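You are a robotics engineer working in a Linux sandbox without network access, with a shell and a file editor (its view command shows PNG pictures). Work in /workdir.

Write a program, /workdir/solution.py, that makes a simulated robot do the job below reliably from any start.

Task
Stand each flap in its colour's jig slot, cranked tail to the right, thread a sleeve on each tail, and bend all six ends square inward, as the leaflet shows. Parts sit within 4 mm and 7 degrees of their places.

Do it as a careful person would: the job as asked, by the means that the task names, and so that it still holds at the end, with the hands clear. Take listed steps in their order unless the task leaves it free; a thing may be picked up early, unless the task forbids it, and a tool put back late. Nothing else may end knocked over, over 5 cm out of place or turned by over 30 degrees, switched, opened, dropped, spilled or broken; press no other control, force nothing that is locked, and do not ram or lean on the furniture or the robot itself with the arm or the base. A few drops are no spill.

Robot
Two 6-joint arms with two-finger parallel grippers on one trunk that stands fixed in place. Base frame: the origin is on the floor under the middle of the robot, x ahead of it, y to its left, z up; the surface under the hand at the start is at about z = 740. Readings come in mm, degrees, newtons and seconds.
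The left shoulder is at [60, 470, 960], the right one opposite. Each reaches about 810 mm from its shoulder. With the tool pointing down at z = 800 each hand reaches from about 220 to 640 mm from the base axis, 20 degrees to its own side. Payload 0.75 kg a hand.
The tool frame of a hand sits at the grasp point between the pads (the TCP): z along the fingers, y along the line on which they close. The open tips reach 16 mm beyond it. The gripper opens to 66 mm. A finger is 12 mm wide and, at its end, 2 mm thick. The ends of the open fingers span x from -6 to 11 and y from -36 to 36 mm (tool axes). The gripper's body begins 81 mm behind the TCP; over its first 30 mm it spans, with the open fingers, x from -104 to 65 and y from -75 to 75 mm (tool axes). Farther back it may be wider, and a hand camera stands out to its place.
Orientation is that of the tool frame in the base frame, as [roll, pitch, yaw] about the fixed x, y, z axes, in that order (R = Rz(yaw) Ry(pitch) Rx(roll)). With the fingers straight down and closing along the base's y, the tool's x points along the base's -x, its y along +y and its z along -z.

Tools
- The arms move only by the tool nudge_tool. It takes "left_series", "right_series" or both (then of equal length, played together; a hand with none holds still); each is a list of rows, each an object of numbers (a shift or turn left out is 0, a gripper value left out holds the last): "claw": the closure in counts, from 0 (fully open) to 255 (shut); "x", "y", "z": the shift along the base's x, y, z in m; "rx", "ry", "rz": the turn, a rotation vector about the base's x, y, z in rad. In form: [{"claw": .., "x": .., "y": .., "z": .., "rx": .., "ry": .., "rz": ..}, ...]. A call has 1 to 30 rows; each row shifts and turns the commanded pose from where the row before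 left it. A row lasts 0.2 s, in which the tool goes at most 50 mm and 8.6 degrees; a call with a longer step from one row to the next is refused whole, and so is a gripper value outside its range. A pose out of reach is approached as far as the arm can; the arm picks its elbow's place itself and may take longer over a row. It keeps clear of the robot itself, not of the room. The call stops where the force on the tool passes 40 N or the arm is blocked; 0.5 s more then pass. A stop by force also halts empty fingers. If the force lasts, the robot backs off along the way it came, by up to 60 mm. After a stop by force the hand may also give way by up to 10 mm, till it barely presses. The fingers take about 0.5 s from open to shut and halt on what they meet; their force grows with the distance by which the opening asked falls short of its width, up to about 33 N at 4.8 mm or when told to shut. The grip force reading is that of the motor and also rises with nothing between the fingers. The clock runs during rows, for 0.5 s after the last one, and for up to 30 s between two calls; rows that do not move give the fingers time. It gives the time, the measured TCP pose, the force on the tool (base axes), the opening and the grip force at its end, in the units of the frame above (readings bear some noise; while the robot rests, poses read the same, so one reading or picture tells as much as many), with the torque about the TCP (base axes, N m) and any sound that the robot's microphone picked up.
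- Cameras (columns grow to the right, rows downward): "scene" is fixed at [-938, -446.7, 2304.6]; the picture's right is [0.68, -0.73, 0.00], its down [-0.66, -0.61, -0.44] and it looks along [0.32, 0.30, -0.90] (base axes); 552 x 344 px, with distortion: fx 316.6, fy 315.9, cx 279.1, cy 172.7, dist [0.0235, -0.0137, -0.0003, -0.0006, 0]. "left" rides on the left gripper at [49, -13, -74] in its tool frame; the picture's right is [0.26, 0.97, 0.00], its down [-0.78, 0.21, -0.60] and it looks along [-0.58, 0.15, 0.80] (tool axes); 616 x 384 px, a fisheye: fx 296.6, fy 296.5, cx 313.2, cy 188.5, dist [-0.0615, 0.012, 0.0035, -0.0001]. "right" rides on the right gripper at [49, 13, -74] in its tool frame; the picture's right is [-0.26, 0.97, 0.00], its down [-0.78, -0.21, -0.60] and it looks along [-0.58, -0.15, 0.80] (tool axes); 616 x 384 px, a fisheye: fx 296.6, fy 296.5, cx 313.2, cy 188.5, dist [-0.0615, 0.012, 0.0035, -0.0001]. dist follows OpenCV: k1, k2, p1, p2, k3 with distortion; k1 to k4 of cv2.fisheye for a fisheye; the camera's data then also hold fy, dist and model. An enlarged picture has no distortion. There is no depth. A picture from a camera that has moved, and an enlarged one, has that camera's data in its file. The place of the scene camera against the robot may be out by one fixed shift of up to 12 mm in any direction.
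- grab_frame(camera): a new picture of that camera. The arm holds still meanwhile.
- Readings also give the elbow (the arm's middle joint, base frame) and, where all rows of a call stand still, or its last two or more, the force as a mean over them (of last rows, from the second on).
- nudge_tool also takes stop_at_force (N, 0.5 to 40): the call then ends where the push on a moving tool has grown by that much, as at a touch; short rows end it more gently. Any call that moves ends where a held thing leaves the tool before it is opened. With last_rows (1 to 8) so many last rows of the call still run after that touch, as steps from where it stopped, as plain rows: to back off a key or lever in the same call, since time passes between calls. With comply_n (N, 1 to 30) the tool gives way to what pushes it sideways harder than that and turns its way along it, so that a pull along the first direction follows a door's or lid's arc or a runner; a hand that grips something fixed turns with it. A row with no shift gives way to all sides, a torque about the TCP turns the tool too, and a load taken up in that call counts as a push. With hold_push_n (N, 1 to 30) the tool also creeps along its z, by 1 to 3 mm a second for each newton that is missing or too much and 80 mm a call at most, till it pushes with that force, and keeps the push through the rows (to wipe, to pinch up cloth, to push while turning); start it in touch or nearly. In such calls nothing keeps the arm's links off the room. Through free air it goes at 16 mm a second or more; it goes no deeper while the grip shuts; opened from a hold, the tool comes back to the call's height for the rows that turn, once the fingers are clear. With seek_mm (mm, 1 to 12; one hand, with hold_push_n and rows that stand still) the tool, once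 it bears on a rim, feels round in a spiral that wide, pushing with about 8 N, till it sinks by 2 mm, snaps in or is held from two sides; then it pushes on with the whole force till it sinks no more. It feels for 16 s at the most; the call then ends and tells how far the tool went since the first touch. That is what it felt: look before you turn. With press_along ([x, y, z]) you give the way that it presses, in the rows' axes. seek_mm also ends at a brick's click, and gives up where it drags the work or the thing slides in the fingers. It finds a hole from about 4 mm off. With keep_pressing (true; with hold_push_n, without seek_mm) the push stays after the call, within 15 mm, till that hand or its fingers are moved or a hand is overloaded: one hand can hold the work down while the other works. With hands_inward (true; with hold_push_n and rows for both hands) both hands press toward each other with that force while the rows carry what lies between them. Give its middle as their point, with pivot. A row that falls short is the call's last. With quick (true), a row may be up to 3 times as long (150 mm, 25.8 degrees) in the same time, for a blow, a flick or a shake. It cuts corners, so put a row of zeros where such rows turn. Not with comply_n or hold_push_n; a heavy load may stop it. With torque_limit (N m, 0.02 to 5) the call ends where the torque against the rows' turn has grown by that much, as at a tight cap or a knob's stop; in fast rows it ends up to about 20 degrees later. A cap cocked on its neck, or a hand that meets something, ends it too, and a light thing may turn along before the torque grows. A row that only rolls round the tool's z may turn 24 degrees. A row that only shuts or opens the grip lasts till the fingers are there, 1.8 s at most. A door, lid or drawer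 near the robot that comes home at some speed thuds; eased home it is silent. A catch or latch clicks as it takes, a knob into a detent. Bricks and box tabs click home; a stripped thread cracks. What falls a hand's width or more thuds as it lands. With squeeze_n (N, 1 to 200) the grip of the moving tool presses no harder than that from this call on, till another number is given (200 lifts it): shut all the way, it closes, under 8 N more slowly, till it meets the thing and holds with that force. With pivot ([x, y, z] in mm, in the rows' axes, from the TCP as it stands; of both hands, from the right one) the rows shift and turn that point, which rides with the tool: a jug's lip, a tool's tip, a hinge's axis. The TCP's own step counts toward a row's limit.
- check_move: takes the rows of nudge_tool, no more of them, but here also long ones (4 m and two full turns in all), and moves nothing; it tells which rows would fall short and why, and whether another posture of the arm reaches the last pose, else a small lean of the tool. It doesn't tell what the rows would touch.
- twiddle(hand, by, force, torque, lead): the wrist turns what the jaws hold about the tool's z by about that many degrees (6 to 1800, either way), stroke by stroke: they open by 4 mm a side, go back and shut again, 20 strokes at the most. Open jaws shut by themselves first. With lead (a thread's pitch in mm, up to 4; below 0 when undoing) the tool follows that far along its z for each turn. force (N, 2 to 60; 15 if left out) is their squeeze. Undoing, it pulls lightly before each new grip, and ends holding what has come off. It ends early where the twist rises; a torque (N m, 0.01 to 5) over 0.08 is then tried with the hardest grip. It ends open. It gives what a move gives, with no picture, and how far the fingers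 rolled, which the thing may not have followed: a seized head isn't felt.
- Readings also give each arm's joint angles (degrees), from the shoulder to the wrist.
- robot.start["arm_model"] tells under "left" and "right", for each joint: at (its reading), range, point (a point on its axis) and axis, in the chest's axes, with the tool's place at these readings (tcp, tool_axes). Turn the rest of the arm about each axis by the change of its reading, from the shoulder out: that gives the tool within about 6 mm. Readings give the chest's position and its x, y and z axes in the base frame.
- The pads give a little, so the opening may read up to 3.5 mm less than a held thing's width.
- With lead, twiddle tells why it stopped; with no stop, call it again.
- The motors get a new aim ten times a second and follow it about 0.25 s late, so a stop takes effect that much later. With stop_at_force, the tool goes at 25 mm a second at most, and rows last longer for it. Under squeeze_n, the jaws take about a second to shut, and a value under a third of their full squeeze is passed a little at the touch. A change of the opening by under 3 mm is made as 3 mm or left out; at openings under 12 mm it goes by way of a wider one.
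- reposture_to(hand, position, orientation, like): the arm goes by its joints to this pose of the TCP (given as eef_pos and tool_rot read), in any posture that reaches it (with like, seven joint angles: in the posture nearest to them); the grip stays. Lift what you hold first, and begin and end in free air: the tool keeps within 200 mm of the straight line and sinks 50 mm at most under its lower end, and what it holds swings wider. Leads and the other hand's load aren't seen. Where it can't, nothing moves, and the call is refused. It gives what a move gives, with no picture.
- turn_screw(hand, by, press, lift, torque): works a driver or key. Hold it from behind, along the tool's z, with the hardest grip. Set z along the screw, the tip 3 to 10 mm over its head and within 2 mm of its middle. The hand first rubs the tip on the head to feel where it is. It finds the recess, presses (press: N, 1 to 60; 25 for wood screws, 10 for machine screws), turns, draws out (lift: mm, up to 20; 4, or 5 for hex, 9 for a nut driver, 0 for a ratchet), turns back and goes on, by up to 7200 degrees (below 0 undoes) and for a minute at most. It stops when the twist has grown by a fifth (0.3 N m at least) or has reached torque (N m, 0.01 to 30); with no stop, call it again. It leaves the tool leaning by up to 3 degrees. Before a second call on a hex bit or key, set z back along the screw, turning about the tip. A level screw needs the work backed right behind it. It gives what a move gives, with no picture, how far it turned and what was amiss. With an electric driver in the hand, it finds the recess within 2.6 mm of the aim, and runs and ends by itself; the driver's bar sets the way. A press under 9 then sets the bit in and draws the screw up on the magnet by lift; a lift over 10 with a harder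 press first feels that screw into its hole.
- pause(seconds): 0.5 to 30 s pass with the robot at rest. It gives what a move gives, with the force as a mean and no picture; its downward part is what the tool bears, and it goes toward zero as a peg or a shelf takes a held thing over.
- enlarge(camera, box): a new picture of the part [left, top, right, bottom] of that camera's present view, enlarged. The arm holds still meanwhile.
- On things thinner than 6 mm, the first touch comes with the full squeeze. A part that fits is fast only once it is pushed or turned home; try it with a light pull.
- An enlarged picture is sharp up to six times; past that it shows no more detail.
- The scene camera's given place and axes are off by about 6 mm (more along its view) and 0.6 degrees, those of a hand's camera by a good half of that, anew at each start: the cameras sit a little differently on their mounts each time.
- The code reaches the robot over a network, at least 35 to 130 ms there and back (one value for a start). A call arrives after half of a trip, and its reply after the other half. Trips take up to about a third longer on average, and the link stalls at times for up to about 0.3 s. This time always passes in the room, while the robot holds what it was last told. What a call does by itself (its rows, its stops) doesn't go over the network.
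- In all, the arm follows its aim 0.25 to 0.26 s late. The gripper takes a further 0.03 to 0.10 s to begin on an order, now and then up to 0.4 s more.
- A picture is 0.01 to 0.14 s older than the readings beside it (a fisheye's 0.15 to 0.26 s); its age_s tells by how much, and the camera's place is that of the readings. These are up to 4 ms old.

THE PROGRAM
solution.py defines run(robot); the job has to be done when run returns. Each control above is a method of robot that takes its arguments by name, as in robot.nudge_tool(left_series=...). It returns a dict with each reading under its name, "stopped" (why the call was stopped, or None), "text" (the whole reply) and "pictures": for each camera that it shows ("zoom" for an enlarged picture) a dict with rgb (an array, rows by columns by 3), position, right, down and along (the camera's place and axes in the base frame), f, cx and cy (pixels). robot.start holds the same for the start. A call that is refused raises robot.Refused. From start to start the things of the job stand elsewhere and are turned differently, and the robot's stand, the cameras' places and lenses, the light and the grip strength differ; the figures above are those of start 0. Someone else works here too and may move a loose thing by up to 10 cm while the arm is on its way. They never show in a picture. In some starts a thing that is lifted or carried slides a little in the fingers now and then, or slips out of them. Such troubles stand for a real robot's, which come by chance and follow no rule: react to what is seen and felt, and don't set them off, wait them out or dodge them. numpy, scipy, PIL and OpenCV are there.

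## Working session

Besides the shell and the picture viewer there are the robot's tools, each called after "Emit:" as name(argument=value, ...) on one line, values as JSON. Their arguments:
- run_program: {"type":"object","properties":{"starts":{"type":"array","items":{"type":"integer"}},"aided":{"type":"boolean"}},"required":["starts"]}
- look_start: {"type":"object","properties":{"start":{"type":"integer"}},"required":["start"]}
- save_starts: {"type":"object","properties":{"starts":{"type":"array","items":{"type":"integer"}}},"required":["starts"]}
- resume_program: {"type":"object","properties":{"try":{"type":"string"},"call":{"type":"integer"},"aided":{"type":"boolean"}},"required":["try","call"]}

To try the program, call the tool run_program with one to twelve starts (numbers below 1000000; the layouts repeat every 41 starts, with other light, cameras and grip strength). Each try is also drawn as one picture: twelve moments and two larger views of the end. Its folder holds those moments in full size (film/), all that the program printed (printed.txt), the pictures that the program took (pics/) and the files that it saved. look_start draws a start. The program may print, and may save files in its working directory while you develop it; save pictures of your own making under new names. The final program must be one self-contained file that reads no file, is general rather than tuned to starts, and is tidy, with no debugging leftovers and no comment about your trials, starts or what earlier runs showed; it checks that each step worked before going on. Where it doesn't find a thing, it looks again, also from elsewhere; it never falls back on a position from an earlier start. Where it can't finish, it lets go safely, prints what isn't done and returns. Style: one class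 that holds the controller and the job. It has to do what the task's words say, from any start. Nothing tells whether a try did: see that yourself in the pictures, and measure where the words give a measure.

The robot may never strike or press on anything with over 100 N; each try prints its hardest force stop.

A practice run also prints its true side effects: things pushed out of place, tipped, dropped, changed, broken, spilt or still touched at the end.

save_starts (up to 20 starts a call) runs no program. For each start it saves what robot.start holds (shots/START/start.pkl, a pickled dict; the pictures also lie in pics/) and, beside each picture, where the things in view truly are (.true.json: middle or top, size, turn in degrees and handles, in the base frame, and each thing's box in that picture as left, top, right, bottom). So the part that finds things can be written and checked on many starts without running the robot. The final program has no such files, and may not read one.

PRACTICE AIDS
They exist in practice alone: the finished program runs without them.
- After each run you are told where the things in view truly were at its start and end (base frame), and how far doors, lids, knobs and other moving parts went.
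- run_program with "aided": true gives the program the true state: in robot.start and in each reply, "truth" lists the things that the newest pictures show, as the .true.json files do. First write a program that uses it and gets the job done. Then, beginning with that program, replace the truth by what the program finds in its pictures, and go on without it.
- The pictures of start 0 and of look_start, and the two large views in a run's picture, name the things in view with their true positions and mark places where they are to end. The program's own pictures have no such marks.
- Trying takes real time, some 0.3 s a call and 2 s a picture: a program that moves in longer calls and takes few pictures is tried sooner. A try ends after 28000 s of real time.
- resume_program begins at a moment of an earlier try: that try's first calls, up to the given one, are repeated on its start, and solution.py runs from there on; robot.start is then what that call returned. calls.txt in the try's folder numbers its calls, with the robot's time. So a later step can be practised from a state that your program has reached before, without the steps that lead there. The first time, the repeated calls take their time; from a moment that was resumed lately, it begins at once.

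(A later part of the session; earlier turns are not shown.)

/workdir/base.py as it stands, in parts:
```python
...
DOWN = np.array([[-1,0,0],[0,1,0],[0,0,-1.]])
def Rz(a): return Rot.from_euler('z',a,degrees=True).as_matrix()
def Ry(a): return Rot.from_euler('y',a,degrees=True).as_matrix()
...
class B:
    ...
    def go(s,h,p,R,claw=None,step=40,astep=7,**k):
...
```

Emit:
run_program(starts=[0], aided=true)

```text
start 0: the program ran to its end; ended at 12 s after 13 calls; force stops 0; side effects: none; picture: runs/004_start0/film.png
truly, at the start (base frame, mm): green leaf flap middle [435.0, 88.0, 820.0], turned 0.0 degrees; barrel sleeve middle [430.0, -510.0, 775.0], turned -90.0 degrees; white leaf flap middle [435.0, 23.0, 820.0], turned 0.0 degrees; barrel sleeve middle [430.0, -570.0, 775.0], turned -90.0 degrees; black leaf flap middle [435.0, 153.0, 820.0], turned 0.0 degrees; barrel sleeve middle [430.0, -630.0, 775.0], turned -90.0 degrees; black flap leg end middle [390.0, 155.0, 880.0], turned to -0.0 degrees (shut -110.0, open 110.0); green flap leg end middle [390.0, 90.0, 880.0], turned to -0.0 degrees (shut -110.0, open 110.0); white flap leg end middle [390.0, 25.0, 880.0], turned to 0.0 degrees (shut -110.0, open 110.0); flap jig middle [460.0, -240.0, 781.0], turned -90.0 degrees; flap work board middle [430.0, -240.0, 760.0], turned -90.0 degrees
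truly, at the end (base frame, mm): green leaf flap middle [435.0, 88.0, 820.0], turned 0.0 degrees; white leaf flap middle [435.0, 23.0, 820.0], turned 0.0 degrees; black leaf flap middle [435.0, 153.0, 820.0], turned 0.0 degrees; white flap leg end middle [390.0, 25.0, 880.0], turned to 0.0 degrees (shut -110.0, open 110.0); white flap tail end middle [480.0, 26.0, 898.0], turned to -0.0 degrees (shut -110.0, open 110.0); green flap leg end middle [390.0, 90.0, 880.0], turned to -0.0 degrees (shut -110.0, open 110.0); green flap tail end middle [480.0, 91.0, 898.0], turned to 0.0 degrees (shut -110.0, open 110.0); black flap leg end middle [390.0, 155.0, 880.0], turned to -0.0 degrees (shut -110.0, open 110.0); flap jig middle [460.0, -240.0, 781.0], turned -90.0 degrees; black flap tail end middle [480.0, 156.0, 898.0], turned to 0.0 degrees (shut -110.0, open 110.0); flap work board middle [430.0, -240.0, 760.0], turned -90.0 degrees; flap batch leaflet middle [785.0, -228.0, 873.0], turned -73.0 degrees
truly, parts that move: black flap leg end turns from -110 (shut) to 110 (open) degrees: -0 at the start, -0 to -0 on the way, -0 at the end; green flap leg end turns from -110 (shut) to 110 (open) degrees: -0 at the start, -0 to -0 on the way, -0 at the end; white flap leg end turns from -110 (shut) to 110 (open) degrees: 0 at the start, 0 to 0 on the way, 0 at the end; black flap tail end turns from -110 (shut) to 110 (open) degrees: 0 at the start, 0 to 0 on the way, 0 at the end; green flap tail end turns from -110 (shut) to 110 (open) degrees: 0 at the start, 0 to 0 on the way, 0 at the end; white flap tail end turns from -110 (shut) to 110 (open) degrees: -0 at the start, -0 to -0 on the way, -0 at the end
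/workdir/runs/004_start0
go right [ 430 -200 1000] err [-4.8  0.9 -1.7] [-0.1  0.7  0.3] F [4.0, 3.8, 0.1] None t 1.4
t: 1.4
left_eef_pos: [314.3, 163.8, 1060.5]
left_tool_rot: [179.2, -0.7, 179.8]
left_wrist_force: [0.5, -1.7, 1.3]
left_torque: [0.03, 0.02, 0.04]
left_gripper_width: 66.0
left_finger_force: 0.0
left_joint angles: [50.3, 8.3, 0.0, 79.5, 0.0, 93.3, 50.1]
left_elbow: [125.2, 391.0, 1248.1]
right_eef_pos: [425.2, -199.1, 998.3]
right_tool_rot: [-179.9, 19.3, -179.7]
right_wrist_force: [4.0, 3.8, 0.1]
right_torque: [0.02, 0.08, -0.01]
right_gripper_width: 66.0
right_finger_force: 0.1
right_joint angles: [42.2, 9.7, 0.0, 91.6, -14.2, 64.9, 46.3]
right_elbow: [141.0, -397.1, 1246.0]
right joints allow a turn about the tool's z of: [130.0, -220.0]
chest position: [-0.1, 0.2, 960.0]
chest axes: [[1.0, 0.0, 0.0], [0.0, 1.0, 0.0], [0.0, 0.0, 1.0]]
dict_keys(['stopped', 'text', 't', 'left_eef_pos', 'left_tool_rot', 'left_wrist_force', 'left_torque', 'left_gripper_width', 'left_finger_force', 'left_joint angles', 'left_elbow', 'right_eef_pos', 'right_tool_rot', 'right_wrist_force', 'right_torque', 'right_gripper_width', 'right_finger_force', 'right_joint angles', 'right_elbow', "right joints allow a turn about the tool's z of", 'chest position', 'chest axes', 'truth', 'pictures']) dict_keys([])
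1.73 times; it has an f, cx and cy of its own
{'position': array([ 355.3, -187.5, 1052.3]), 'right': array([0.2355, 0.9683, 0.0837]), 'down': array([ 0.5334, -0.2007,  0.8217]), 'along': array([ 0.8124, -0.1488, -0.5637]), 'f': 514.6, 'cx': 321.2, 'cy': 299.7, 'age_s': 0.188, 'rgb': (616, 616, 3)}
go right [ 560 -200  960] err [-7.8  0.6 -4.4] [-0.2  0.7  0.8] F [-5.3, -3.0, -0.8] None t 3.0
go right [ 440 -240  880] err [-0.5  1.5 -1.1] [0.1 0.2 0.2] F [3.6, 2.3, -0.5] None t 4.6
go right [ 440 -240  920] err [-4.  -0.6  1.9] [-0.1 -0.1 -0.3] F [-7.1, -3.3, 0.2] None t 6.2
go right [ 430 -570  850] err [-1.1  0.3  2.1] [ 1.2  0.5 -0.1] F [1.5, -0.2, 0.0] None t 8.7
go right [435 -70 900] err [-4.1 -2.2 -5.6] [-0.3  2.1 -0.4] F [-6.4, -6.7, -1.2] None t 12.0
```

```bash
cd /workdir; ls -R runs/004_start0; cat runs/004_start0/calls.txt | cut -c1-300
```

```text
runs/004_start0:
calls.txt
film
film.png
pics
printed.txt
solution.py

runs/004_start0/film:
00_0s.png
01_0s.png
02_6s.png
03_6s.png
04_6s.png
05_6s.png
06_12s.png
07_12s.png
08_12s.png
09_12s.png
10_12s.png
11_12s.png

runs/004_start0/pics:
000_left.json
000_left.png
000_right.json
000_right.png
000_scene.json
000_scene.png
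002_right.json
002_right.png
003_zoom.json
003_zoom.png
005_right.json
005_right.png
007_right.json
007_right.png
010_right.json
010_right.png
012_right.json
012_right.png
015_right.json
015_right.png
1 1.4 s nudge_tool
2 1.4 s grab_frame
3 1.4 s enlarge
4 3.0 s nudge_tool
5 3.1 s grab_frame
6 4.6 s nudge_tool
7 4.7 s grab_frame
8 6.2 s nudge_tool
9 6.3 s grab_frame
10 8.7 s nudge_tool
11 8.7 s grab_frame
12 12.0 s nudge_tool
13 12.0 s grab_frame
```

View /workdir/runs/004_start0/film.png

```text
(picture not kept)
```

```bash
cd /workdir; cat > mont.py <<'E'
import sys,cv2,numpy as np
# usage: mont.py out cols scale files...
out=sys.argv[1]; cols=int(sys.argv[2]); sc=float(sys.argv[3]); fs=sys.argv[4:]
ims=[]
for f in fs:
    im=cv2.imread(f)
    if 'scene' not in f and 'film' not in f and 'dbg' not in f: im=im[::-1,::-1].copy()
    im=cv2.resize(im,None,fx=sc,fy=sc,interpolation=cv2.INTER_CUBIC if sc>=1 else cv2.INTER_AREA)
    cv2.putText(im,f.split('/')[-1][:-4],(3,12),0,0.45,(0,255,255),1)
    ims.append(im)
H=max(i.shape[0] for i in ims); W=max(i.shape[1] for i in ims)
rows=(len(ims)+cols-1)//cols
M=np.zeros((H*rows,W*cols,3),np.uint8)
for k,i in enumerate(ims): M[k//cols*H:k//cols*H+i.shape[0],k%cols*W:k%cols*W+i.shape[1]]=i
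cv2.imwrite(out,M)
E
P=runs/004_start0/pics; python3 mont.py v.png 2 1.2 $P/002_right.png $P/005_right.png $P/007_right.png $P/010_right.png $P/012_right.png $P/015_right.png;  python3 mont.py v2.png 1 1.5 $P/003_zoom.png
```

```text
(no output)
```

View /workdir/v.png

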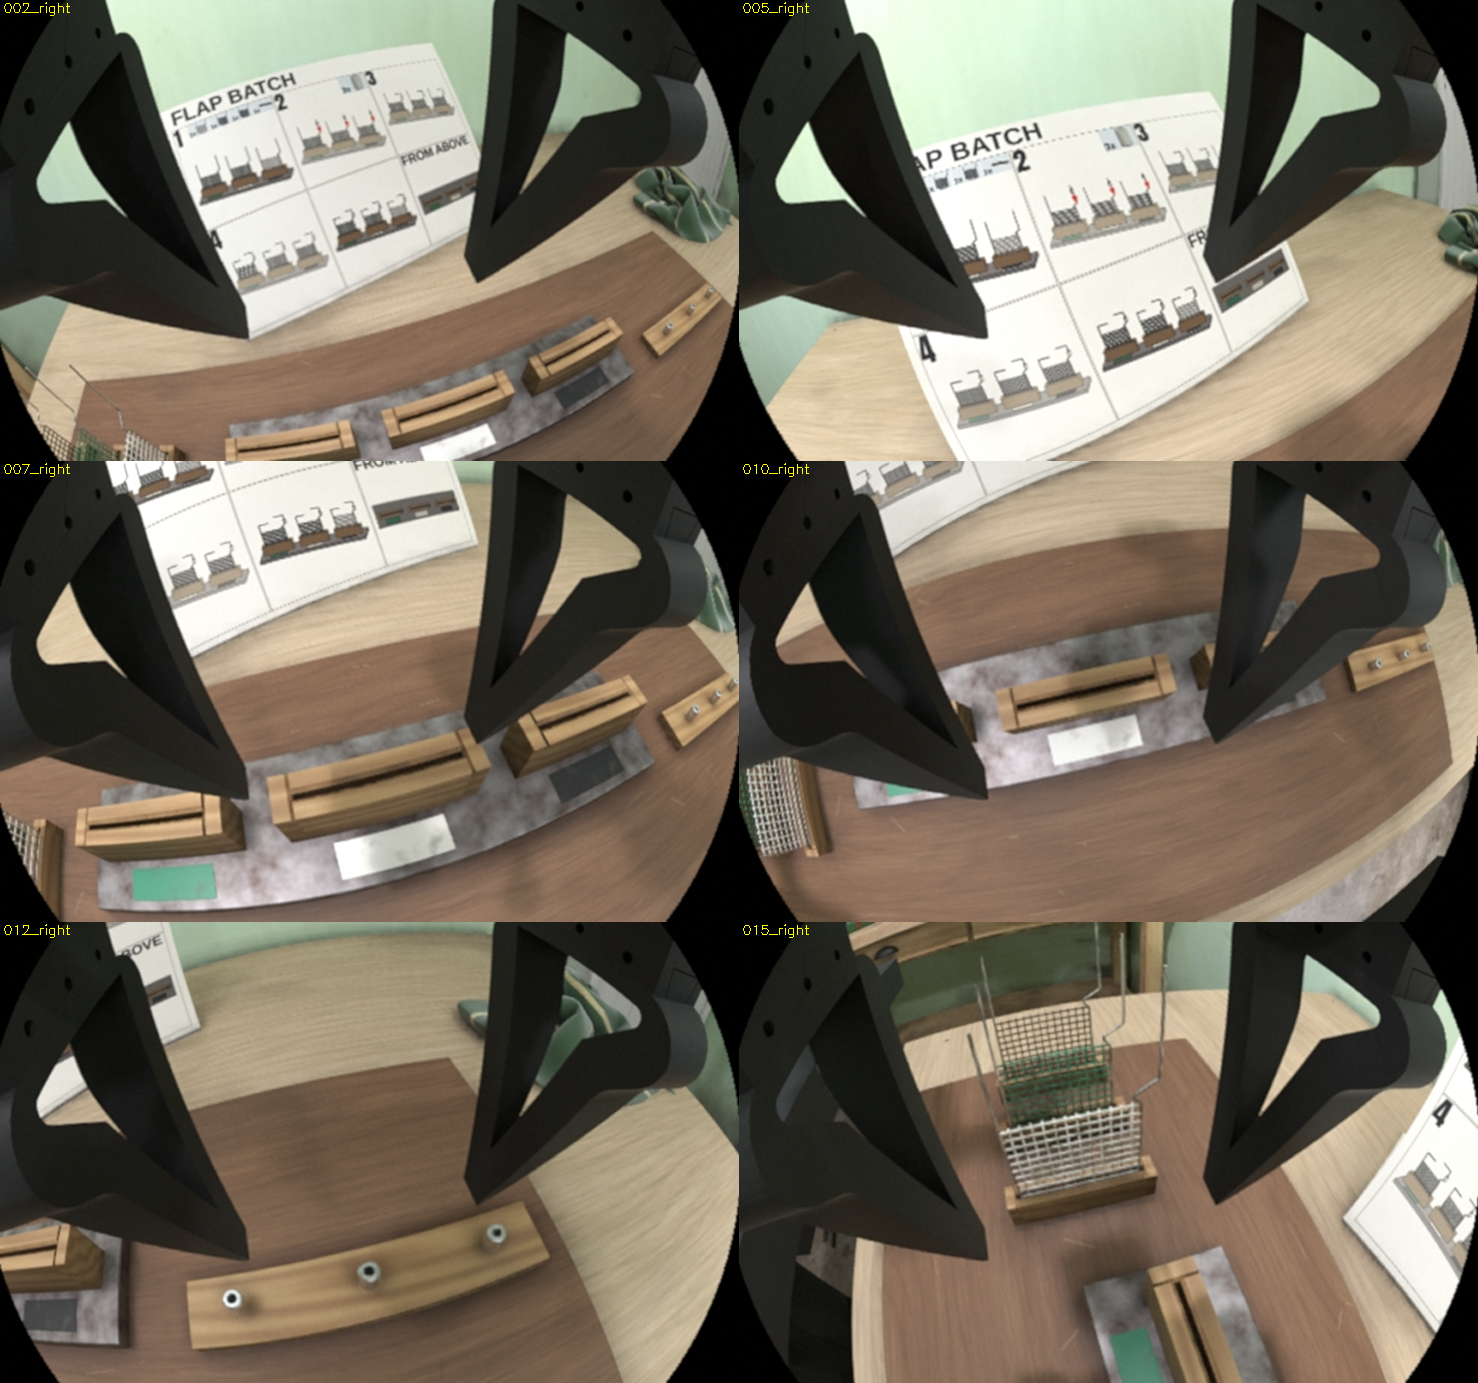

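View /workdir/v2.png

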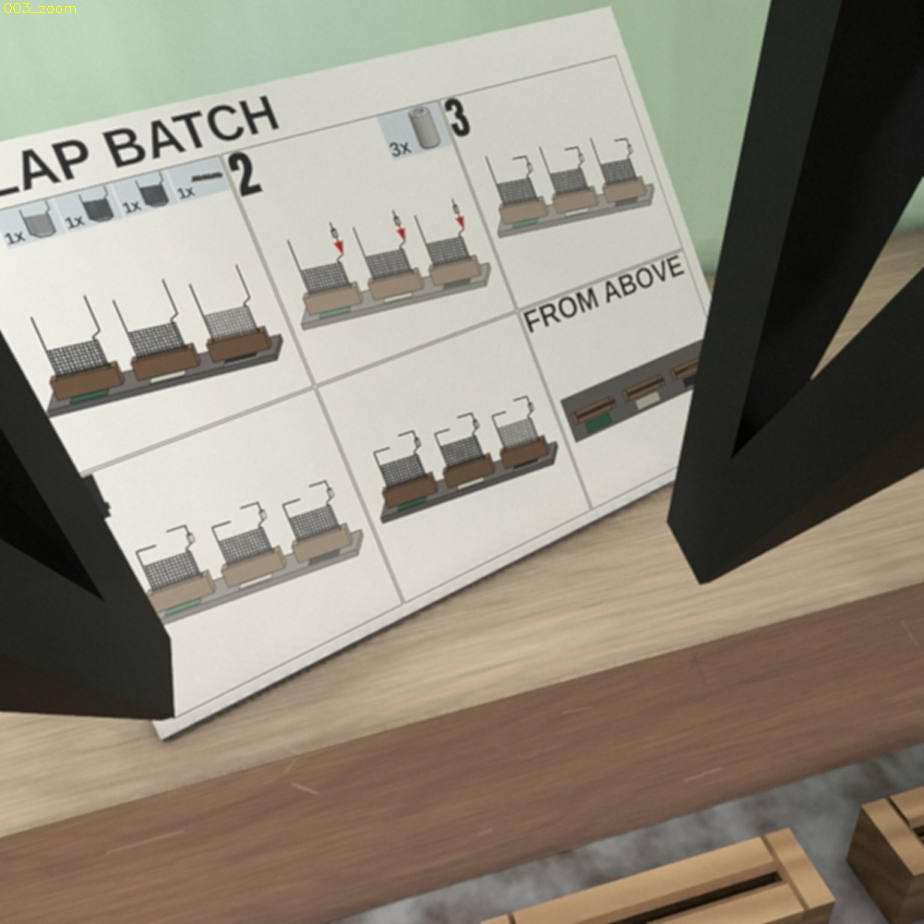

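```bash
cd /workdir; cat >> base.py <<'E'
def project(pic, P):
    P=np.atleast_2d(np.array(P,float))-pic['position']
    x=P@pic['right']; y=P@pic['down']; z=P@pic['along']
    if pic.get('model')=='fisheye':
        r=np.hypot(x,y); th=np.arctan2(r,z); k=pic['dist']
        td=th*(1+k[0]*th**2+k[1]*th**4+k[2]*th**6+k[3]*th**8); sc=td/np.maximum(r,1e-9)
        return np.stack([pic['cx']+pic['f']*x*sc,pic['cy']+pic['fy']*y*sc],-1)
    return np.stack([pic['cx']+pic['f']*x/z,pic['cy']+pic.get('fy',pic['f'])*y/z],-1)
def zoom(robot,cam,u,v,h):
    r=robot.enlarge(camera=cam,box=[int(u-h),int(v-h),int(u+h),int(v+h)])
    print(r['text'], r['pictures']['zoom']['rgb'].shape, r['pictures']['zoom']['f'])
    return r['pictures']['zoom']
E
cat > solution.py <<'E'
import sys; sys.path.insert(0,'/workdir')
from base import *
def run(robot):
    b=B(robot)
    r=b.go('right',[430,-200,1000],Ry(-20)@DOWN)
    robot.grab_frame(camera='right')
    for u,v in [(240,135),(343,110),(410,85),(232,220),(310,185),(375,160)]:
        u,v = {(240,135):(205,135),(343,110):(287,110),(410,85):(350,85)}.get((u,v),(u,v))
        zoom(robot,'right',616-u,384-v,45)
    b.go('right',[435,-100,880],Rz(90)@Ry(-15)@DOWN)
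    r=robot.grab_frame(camera='right'); p=r['pictures']['right']
    print(r['truth'])
    for P,h in [([435,23,830],100),([480,25,870],45),([390,25,860],45),([435,23,780],60)]:
        u,v=project(p,P)[0]; zoom(robot,'right',u,v,h)
    b.go('right',[435,-100,1000],DOWN)
    b.go('right',[430,-570,850],DOWN)
    b.go('right',[440,-570,815],DOWN)
    r=robot.grab_frame(camera='right'); p=r['pictures']['right']
    u,v=project(p,[430,-570,775])[0]; zoom(robot,'right',u,v,50)
    b.go('right',[440,-240,850],DOWN)
    r=robot.grab_frame(camera='right'); p=r['pictures']['right']
    u,v=project(p,[460,-240,804])[0]; zoom(robot,'right',u,v,120)
E
```

```text
(no output)
```

Emit:
run_program(starts=[0], aided=true)

```text
start 0: the program ran to its end; ended at 15 s after 22 calls; force stops 0; side effects: none; picture: runs/005_start0/film.png
truly, at the start (base frame, mm): green leaf flap middle [435.0, 88.0, 820.0], turned 0.0 degrees; barrel sleeve middle [430.0, -510.0, 775.0], turned -90.0 degrees; white leaf flap middle [435.0, 23.0, 820.0], turned 0.0 degrees; barrel sleeve middle [430.0, -570.0, 775.0], turned -90.0 degrees; black leaf flap middle [435.0, 153.0, 820.0], turned 0.0 degrees; barrel sleeve middle [430.0, -630.0, 775.0], turned -90.0 degrees; black flap leg end middle [390.0, 155.0, 880.0], turned to -0.0 degrees (shut -110.0, open 110.0); green flap leg end middle [390.0, 90.0, 880.0], turned to -0.0 degrees (shut -110.0, open 110.0); white flap leg end middle [390.0, 25.0, 880.0], turned to 0.0 degrees (shut -110.0, open 110.0); flap jig middle [460.0, -240.0, 781.0], turned -90.0 degrees; flap work board middle [430.0, -240.0, 760.0], turned -90.0 degrees
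truly, at the end (base frame, mm): green leaf flap middle [435.0, 88.0, 820.0], turned 0.0 degrees; barrel sleeve middle [430.0, -510.0, 775.0], turned -90.0 degrees; white leaf flap middle [435.0, 23.0, 820.0], turned 0.0 degrees; barrel sleeve middle [430.0, -570.0, 775.0], turned -90.0 degrees; black leaf flap middle [435.0, 153.0, 820.0], turned 0.0 degrees; barrel sleeve middle [430.0, -630.0, 775.0], turned -90.0 degrees; flap jig middle [460.0, -240.0, 781.0], turned -90.0 degrees; flap work board middle [430.0, -240.0, 760.0], turned -90.0 degrees; flap batch leaflet middle [785.0, -228.0, 873.0], turned -73.0 degrees
truly, parts that move: black flap leg end turns from -110 (shut) to 110 (open) degrees: -0 at the start, -0 to -0 on the way, -0 at the end; green flap leg end turns from -110 (shut) to 110 (open) degrees: -0 at the start, -0 to -0 on the way, -0 at the end; white flap leg end turns from -110 (shut) to 110 (open) degrees: 0 at the start, 0 to 0 on the way, 0 at the end; black flap tail end turns from -110 (shut) to 110 (open) degrees: 0 at the start, 0 to 0 on the way, 0 at the end; green flap tail end turns from -110 (shut) to 110 (open) degrees: 0 at the start, 0 to 0 on the way, 0 at the end; white flap tail end turns from -110 (shut) to 110 (open) degrees: -0 at the start, -0 to -0 on the way, -0 at the end
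ilt': 3, 'foot_top_z': [758.0, 883.0]}, {'name': 'black leaf flap', 'centre': [435.0, 153.0, 820.0], 'size': [93.0, 2.0, 125.0], 'yaw': 0.0, 'tilt': 3, 'foot_top_z': [758.0, 883.0]}, {'name': 'white flap leg end', 'centre': [390.0, 25.0, 880.0], 'moves': 'turns', 'axis': [0.0, 1.0, -0.05], 'pivot': [390.0, 25.0, 864.0], 'now': 0.0, 'shut_open': [-110.0, 110.0]}, {'name': 'white flap tail end', 'centre': [480.0, 26.0, 898.0], 'moves': 'turns', 'axis': [0.0, -1.0, 0.05], 'pivot': [480.0, 26.0, 882.0], 'now': -0.0, 'shut_open': [-110.0, 110.0]}, {'name': 'flap jig', 'centre': [460.0, -240.0, 781.0], 'size': [390.0, 90.0, 46.0], 'yaw': -90.0, 'tilt': 0, 'foot_top_z': [758.0, 804.0]}, {'name': 'green flap leg end', 'centre': [390.0, 90.0, 880.0], 'moves': 'turns', 'axis': [0.0, 1.0, -0.05], 'pivot': [390.0, 90.0, 864.0], 'now': -0.0, 'shut_open': [-110.0, 110.0]}, {'name': 'flap work board', 'centre': [430.0, -240.0, 760.0], 'size': [880.0, 320.0, 40.0], 'yaw': -90.0, 'tilt': 0, 'foot_top_z': [740.0, 780.0]}, {'name': 'green flap tail end', 'centre': [480.0, 91.0, 898.0], 'moves': 'turns', 'axis': [0.0, -1.0, 0.05], 'pivot': [480.0, 91.0, 882.0], 'now': 0.0, 'shut_open': [-110.0, 110.0]}, {'name': 'black flap leg end', 'centre': [390.0, 155.0, 880.0], 'moves': 'turns', 'axis': [0.0, 1.0, -0.05], 'pivot': [390.0, 155.0, 864.0], 'now': -0.0, 'shut_open': [-110.0, 110.0]}, {'name': 'black flap tail end', 'centre': [480.0, 156.0, 898.0], 'moves': 'turns', 'axis': [0.0, -1.0, 0.05], 'pivot': [480.0, 156.0, 882.0], 'now': 0.0, 'shut_open': [-110.0, 110.0]}, {'name': 'flap batch leaflet', 'centre': [785.0, -228.0, 873.0], 'size': [420.0, 193.0, 265.0], 'yaw': -73.0, 'tilt': 0, 'foot_top_z': [740.0, 1005.0]}]
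2.59 times; it has an f, cx and cy of its own (616, 616, 3) 767.3
5.53 times; it has an f, cx and cy of its own (616, 616, 3) 1639.4
5.34 times; it has an f, cx and cy of its own (616, 616, 3) 1582.9
4.89 times; it has an f, cx and cy of its own (616, 616, 3) 1450.3
go right [ 435 -100 1000] err [ 0.9 -2.9 -1.9] [0.2 0.3 0.1] F [-6.4, -6.4, -4.0] None t 8.5
go right [ 430 -570  850] err [-6.5  3.2  1.6] [1.5 0.6 0.1] F [-4.0, 1.4, 0.8] None t 11.7
go right [ 440 -570  815] err [-5.9 -0.1  4.1] [ 1.5  0.6 -0. ] F [-4.6, 0.9, -0.4] None t 12.4
5.47 times; it has an f, cx and cy of its own (616, 616, 3) 1623.4
go right [ 440 -240  850] err [-7.9 -3.1  0.7] [0.6 0.4 0.4] F [-4.4, -3.2, 0.5] None t 14.9
2.13 times; it has an f, cx and cy of its own (616, 616, 3) 631.7
```

```bash
cd /workdir; P=runs/005_start0/pics; ls $P | grep png; Z=($(ls $P/*zoom.png)); python3 mont.py v.png 3 0.9 ${Z[@]:0:6};  python3 mont.py v2.png 3 0.9 ${Z[@]:6:6}
```

```text
000_left.png
000_right.png
000_scene.png
002_right.png
003_zoom.png
004_zoom.png
005_zoom.png
006_zoom.png
007_zoom.png
008_zoom.png
010_right.png
011_zoom.png
013_zoom.png
014_zoom.png
015_zoom.png
020_right.png
021_zoom.png
023_right.png
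024_zoom.png
```

View /workdir/v.png

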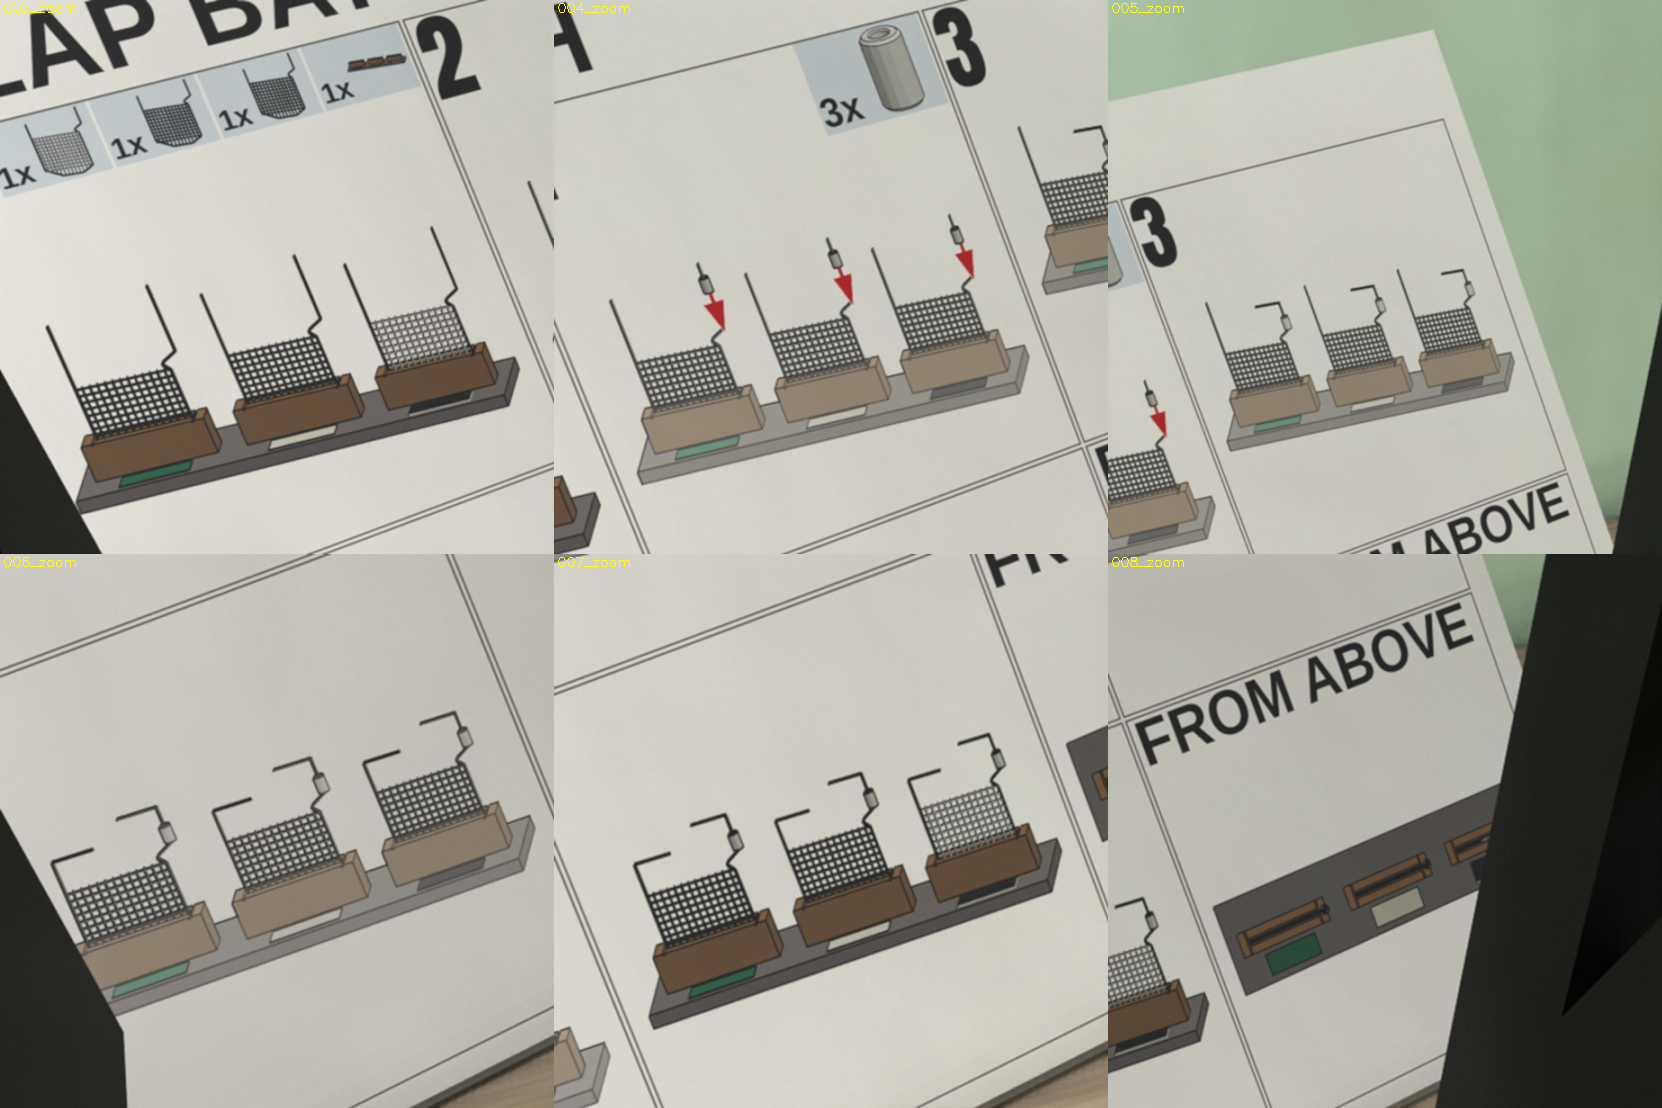

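View /workdir/v2.png

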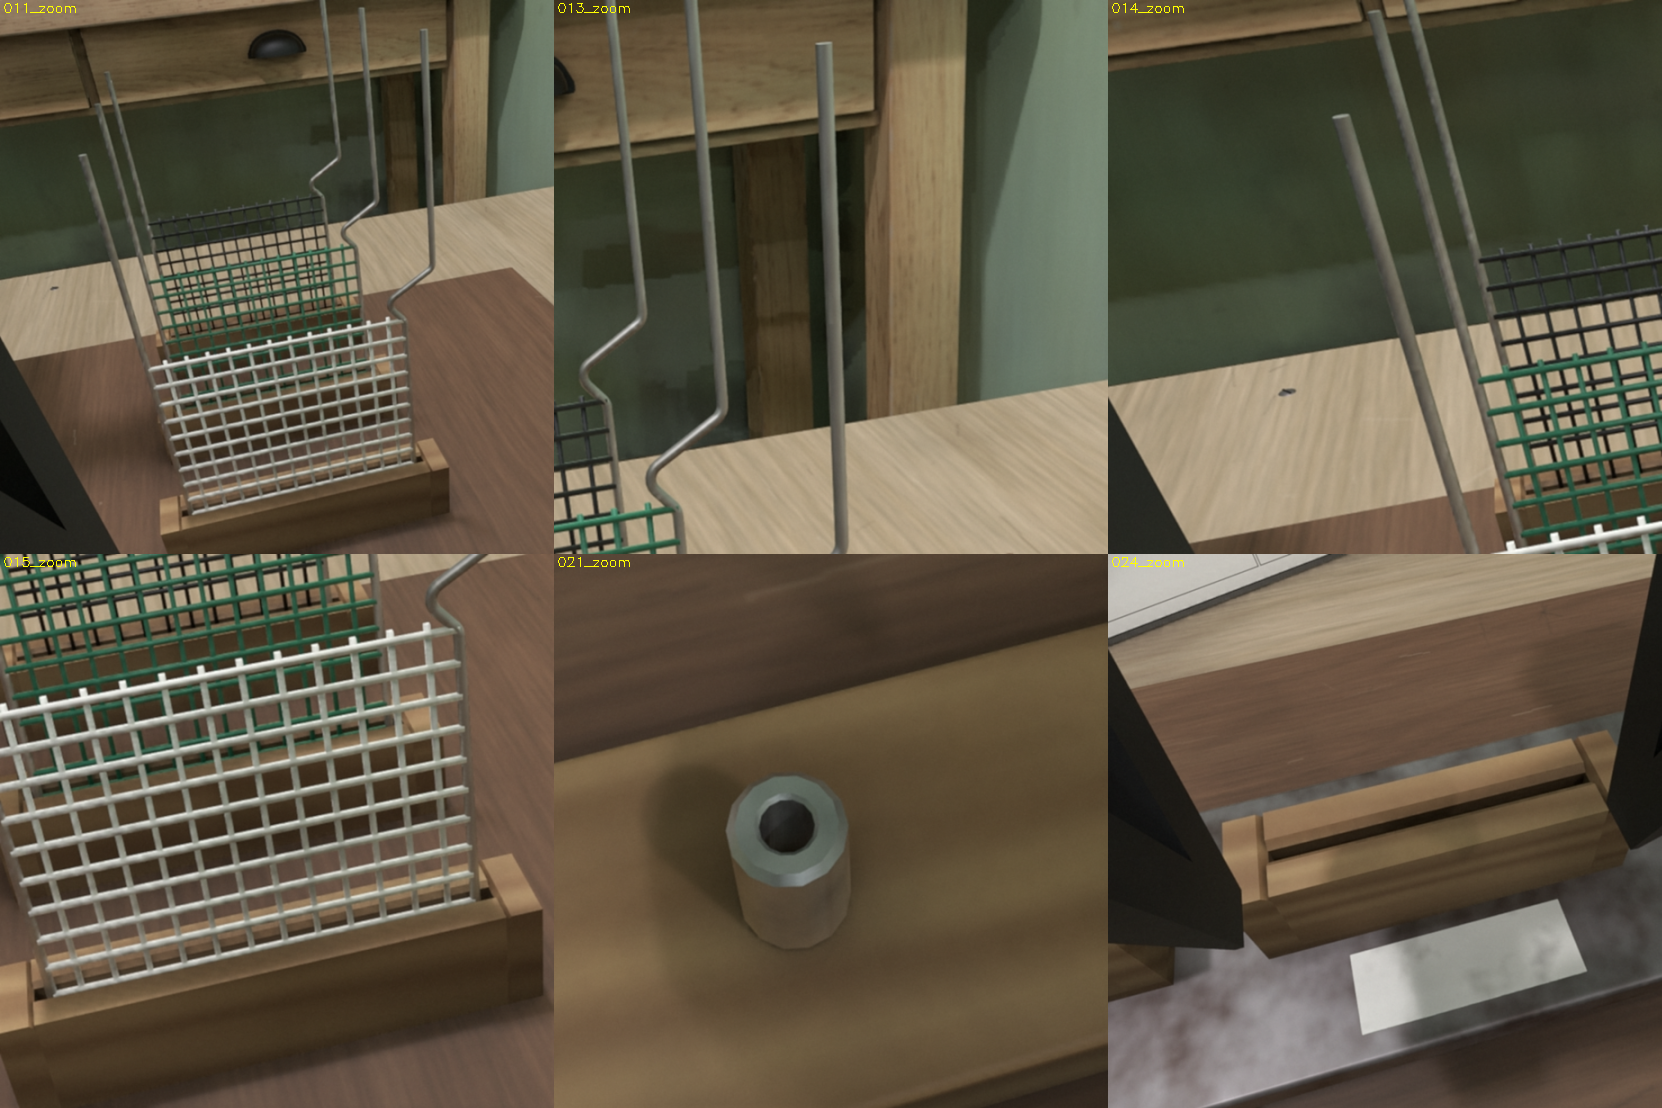

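```bash
cd /workdir; cat > solution.py <<'E'
import sys; sys.path.insert(0,'/workdir')
from base import *
def run(robot):
    b=B(robot)
    b.go('right',[400,-200,1000],DOWN)
    b.go('left',[400,130,1100],Rz(-90)@Ry(-45)@DOWN)
    r=robot.grab_frame(camera='left'); p=r['pictures']['left']
    u,v=project(p,[400,-200,1070])[0]; print(u,v); zoom(robot,'left',u,v,110)
    b.go('right',[400,-200,1000],DOWN,claw=255)
    robot.pause(seconds=1)
    zoom(robot,'left',u,v,110)
    r=robot.grab_frame(camera='right')
    r=robot.enlarge(camera='right',box=[0,0,616,384]); print(r['text'],r['pictures']['zoom']['rgb'].shape,r['pictures']['zoom']['f'])
    r=robot.enlarge(camera='right',box=[116,0,500,384]); print(r['text'],r['pictures']['zoom']['rgb'].shape,r['pictures']['zoom']['f'])
    b.go('right',[400,-200,1000],Rz(-90)@DOWN,claw=255)
    zoom(robot,'left',u,v,110)
    b.go('right',[400,-200,1000],Rz(-90)@DOWN,claw=0)
    robot.pause(seconds=1)
    zoom(robot,'left',u,v,110)
    b.go('left',[300,300,1100],DOWN)
    b.go('right',[460,-280,940],DOWN)
    p=np.array([460,-280,940.])
    log=[]
    for ax in range(3):
        for d in [1]*10+[-1]*20+[1]*10:
            p[ax]+=d
            r=b.go('right',p,DOWN)
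            log.append((p.copy(),r['right_eef_pos'],r['right_tool_rot'],r['right_joint angles'],r['right_wrist_force'],r['right_torque']))
    pickle.dump(log,open('log.pkl','wb'))
E
```

```text
(no output)
```

Emit:
run_program(starts=[0])

```text
start 0: the program ran to its end; ended at 111 s after 137 calls; force stops 0; side effects: none; picture: runs/006_start0/film.png
truly, at the start (base frame, mm): green leaf flap middle [435.0, 88.0, 820.0], turned 0.0 degrees; barrel sleeve middle [430.0, -510.0, 775.0], turned -90.0 degrees; white leaf flap middle [435.0, 23.0, 820.0], turned 0.0 degrees; barrel sleeve middle [430.0, -570.0, 775.0], turned -90.0 degrees; black leaf flap middle [435.0, 153.0, 820.0], turned 0.0 degrees; barrel sleeve middle [430.0, -630.0, 775.0], turned -90.0 degrees; black flap leg end middle [390.0, 155.0, 880.0], turned to -0.0 degrees (shut -110.0, open 110.0); green flap leg end middle [390.0, 90.0, 880.0], turned to -0.0 degrees (shut -110.0, open 110.0); white flap leg end middle [390.0, 25.0, 880.0], turned to 0.0 degrees (shut -110.0, open 110.0); flap jig middle [460.0, -240.0, 781.0], turned -90.0 degrees; flap work board middle [430.0, -240.0, 760.0], turned -90.0 degrees
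truly, at the end (base frame, mm): green leaf flap middle [435.0, 88.0, 820.0], turned 0.0 degrees; barrel sleeve middle [430.0, -510.0, 775.0], turned -90.0 degrees; white leaf flap middle [435.0, 23.0, 820.0], turned 0.0 degrees; barrel sleeve middle [430.0, -570.0, 775.0], turned -90.0 degrees; black leaf flap middle [435.0, 153.0, 820.0], turned 0.0 degrees; barrel sleeve middle [430.0, -630.0, 775.0], turned -90.0 degrees; flap jig middle [460.0, -240.0, 781.0], turned -90.0 degrees; flap work board middle [430.0, -240.0, 760.0], turned -90.0 degrees; black flap leg end middle [390.0, 155.0, 880.0], turned to -0.0 degrees (shut -110.0, open 110.0); white flap tail end middle [480.0, 26.0, 898.0], turned to -0.0 degrees (shut -110.0, open 110.0); black flap tail end middle [480.0, 156.0, 898.0], turned to 0.0 degrees (shut -110.0, open 110.0); white flap leg end middle [390.0, 25.0, 880.0], turned to 0.0 degrees (shut -110.0, open 110.0); green flap leg end middle [390.0, 90.0, 880.0], turned to -0.0 degrees (shut -110.0, open 110.0); green flap tail end middle [480.0, 91.0, 898.0], turned to 0.0 degrees (shut -110.0, open 110.0); flap batch leaflet middle [785.0, -228.0, 873.0], turned -73.0 degrees
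truly, parts that move: black flap leg end turns from -110 (shut) to 110 (open) degrees: -0 at the start, -0 to -0 on the way, -0 at the end; green flap leg end turns from -110 (shut) to 110 (open) degrees: -0 at the start, -0 to -0 on the way, -0 at the end; white flap leg end turns from -110 (shut) to 110 (open) degrees: 0 at the start, 0 to 0 on the way, 0 at the end; black flap tail end turns from -110 (shut) to 110 (open) degrees: 0 at the start, 0 to 0 on the way, 0 at the end; green flap tail end turns from -110 (shut) to 110 (open) degrees: 0 at the start, 0 to 0 on the way, 0 at the end; white flap tail end turns from -110 (shut) to 110 (open) degrees: -0 at the start, -0 to -0 on the way, -0 at the end
 ] F [0.7, 0.2, -0.7] None t 92.5
go right [ 460. -280.  944.] err [-0.3 -2.  -0.1] [ 0.6  0.2 -0. ] F [0.9, 0.8, 0.9] None t 93.2
go right [ 460. -280.  943.] err [ 0.1 -1.8  0.9] [ 0.7  0.1 -0. ] F [0.3, 0.8, 0.5] None t 94.0
go right [ 460. -280.  942.] err [ 0.1 -1.8  1.8] [ 0.7  0.1 -0. ] F [0.9, -0.6, 0.3] None t 94.7
go right [ 460. -280.  941.] err [ 0.6 -1.6  2.3] [ 0.8 -0.2 -0.1] F [1.9, 0.1, 0.5] None t 95.5
go right [ 460. -280.  940.] err [ 0.6 -1.6  3.1] [ 0.8 -0.1  0. ] F [2.5, 0.8, 1.4] None t 96.2
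go right [ 460. -280.  939.] err [ 0.1 -1.8  2.5] [ 0.8 -0.2 -0.1] F [2.4, 1.7, 0.4] None t 97.0
go right [ 460. -280.  938.] err [ 0.1 -1.7  3.4] [ 0.8 -0.2 -0.1] F [1.8, 0.8, 1.2] None t 97.8
go right [ 460. -280.  937.] err [ 0.  -1.7  4.2] [ 0.8 -0.2  0. ] F [-0.6, 0.1, 1.1] None t 98.5
go right [ 460. -280.  936.] err [ 0.6 -1.5  5.1] [ 0.9 -0.3  0. ] F [1.5, 0.7, 1.9] None t 99.3
go right [ 460. -280.  935.] err [ 0.5 -1.3  5.9] [ 0.9 -0.3  0. ] F [1.2, 0.1, 1.6] None t 100.0
go right [ 460. -280.  934.] err [ 1.  -1.1  6.8] [ 0.9 -0.4  0. ] F [1.8, -0.3, 2.0] None t 100.8
go right [ 460. -280.  933.] err [ 0.9 -1.4  6.7] [ 0.9 -0.4  0. ] F [0.9, 0.8, 2.0] None t 101.5
go right [ 460. -280.  932.] err [ 0.1 -1.8  6. ] [ 0.9 -0.4 -0.1] F [2.0, 1.3, 2.4] None t 102.3
go right [ 460. -280.  931.] err [-0.4 -1.9  5.7] [ 0.9 -0.3 -0.1] F [2.7, 0.2, 1.9] None t 103.1
go right [ 460. -280.  930.] err [-0.1 -1.7  6.4] [ 0.9 -0.5 -0.1] F [1.0, -0.5, 2.8] None t 103.8
go right [ 460. -280.  931.] err [-0.2 -1.4  4.6] [ 0.9 -0.4  0. ] F [-0.7, -0.7, 0.6] None t 104.6
go right [ 460. -280.  932.] err [-0.3 -1.4  3.5] [ 0.9 -0.3  0. ] F [0.0, -1.0, 1.1] None t 105.4
go right [ 460. -280.  933.] err [-0.9 -1.8  2.4] [ 0.8 -0.2  0. ] F [-1.6, -0.2, 0.3] None t 106.1
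go right [ 460. -280.  934.] err [-1.7 -2.   1.5] [ 0.7 -0.  -0. ] F [-2.5, -1.0, 0.7] None t 106.9
go right [ 460. -280.  935.] err [-2.  -2.2  0.5] [ 0.7  0.1 -0. ] F [-0.4, -1.3, -0.8] None t 107.7
go right [ 460. -280.  936.] err [-2.4 -2.4 -0.5] [ 0.6  0.3 -0. ] F [-0.9, -0.7, 0.3] None t 108.4
go right [ 460. -280.  937.] err [-2.6 -2.6 -1.5] [ 0.5  0.4 -0. ] F [-0.8, -1.1, -1.0] None t 109.2
go right [ 460. -280.  938.] err [-3.7 -2.9 -2.4] [ 0.4  0.6 -0. ] F [-2.5, -2.4, -1.5] None t 109.9
go right [ 460. -280.  939.] err [-4.1 -3.  -3.3] [ 0.4  0.7 -0. ] F [-3.1, -1.5, -1.7] None t 110.7
go right [ 460. -280.  940.] err [-4. -3. -4.] [ 0.4  0.8 -0. ] F [-4.1, -2.0, -2.1] None t 111.4
```

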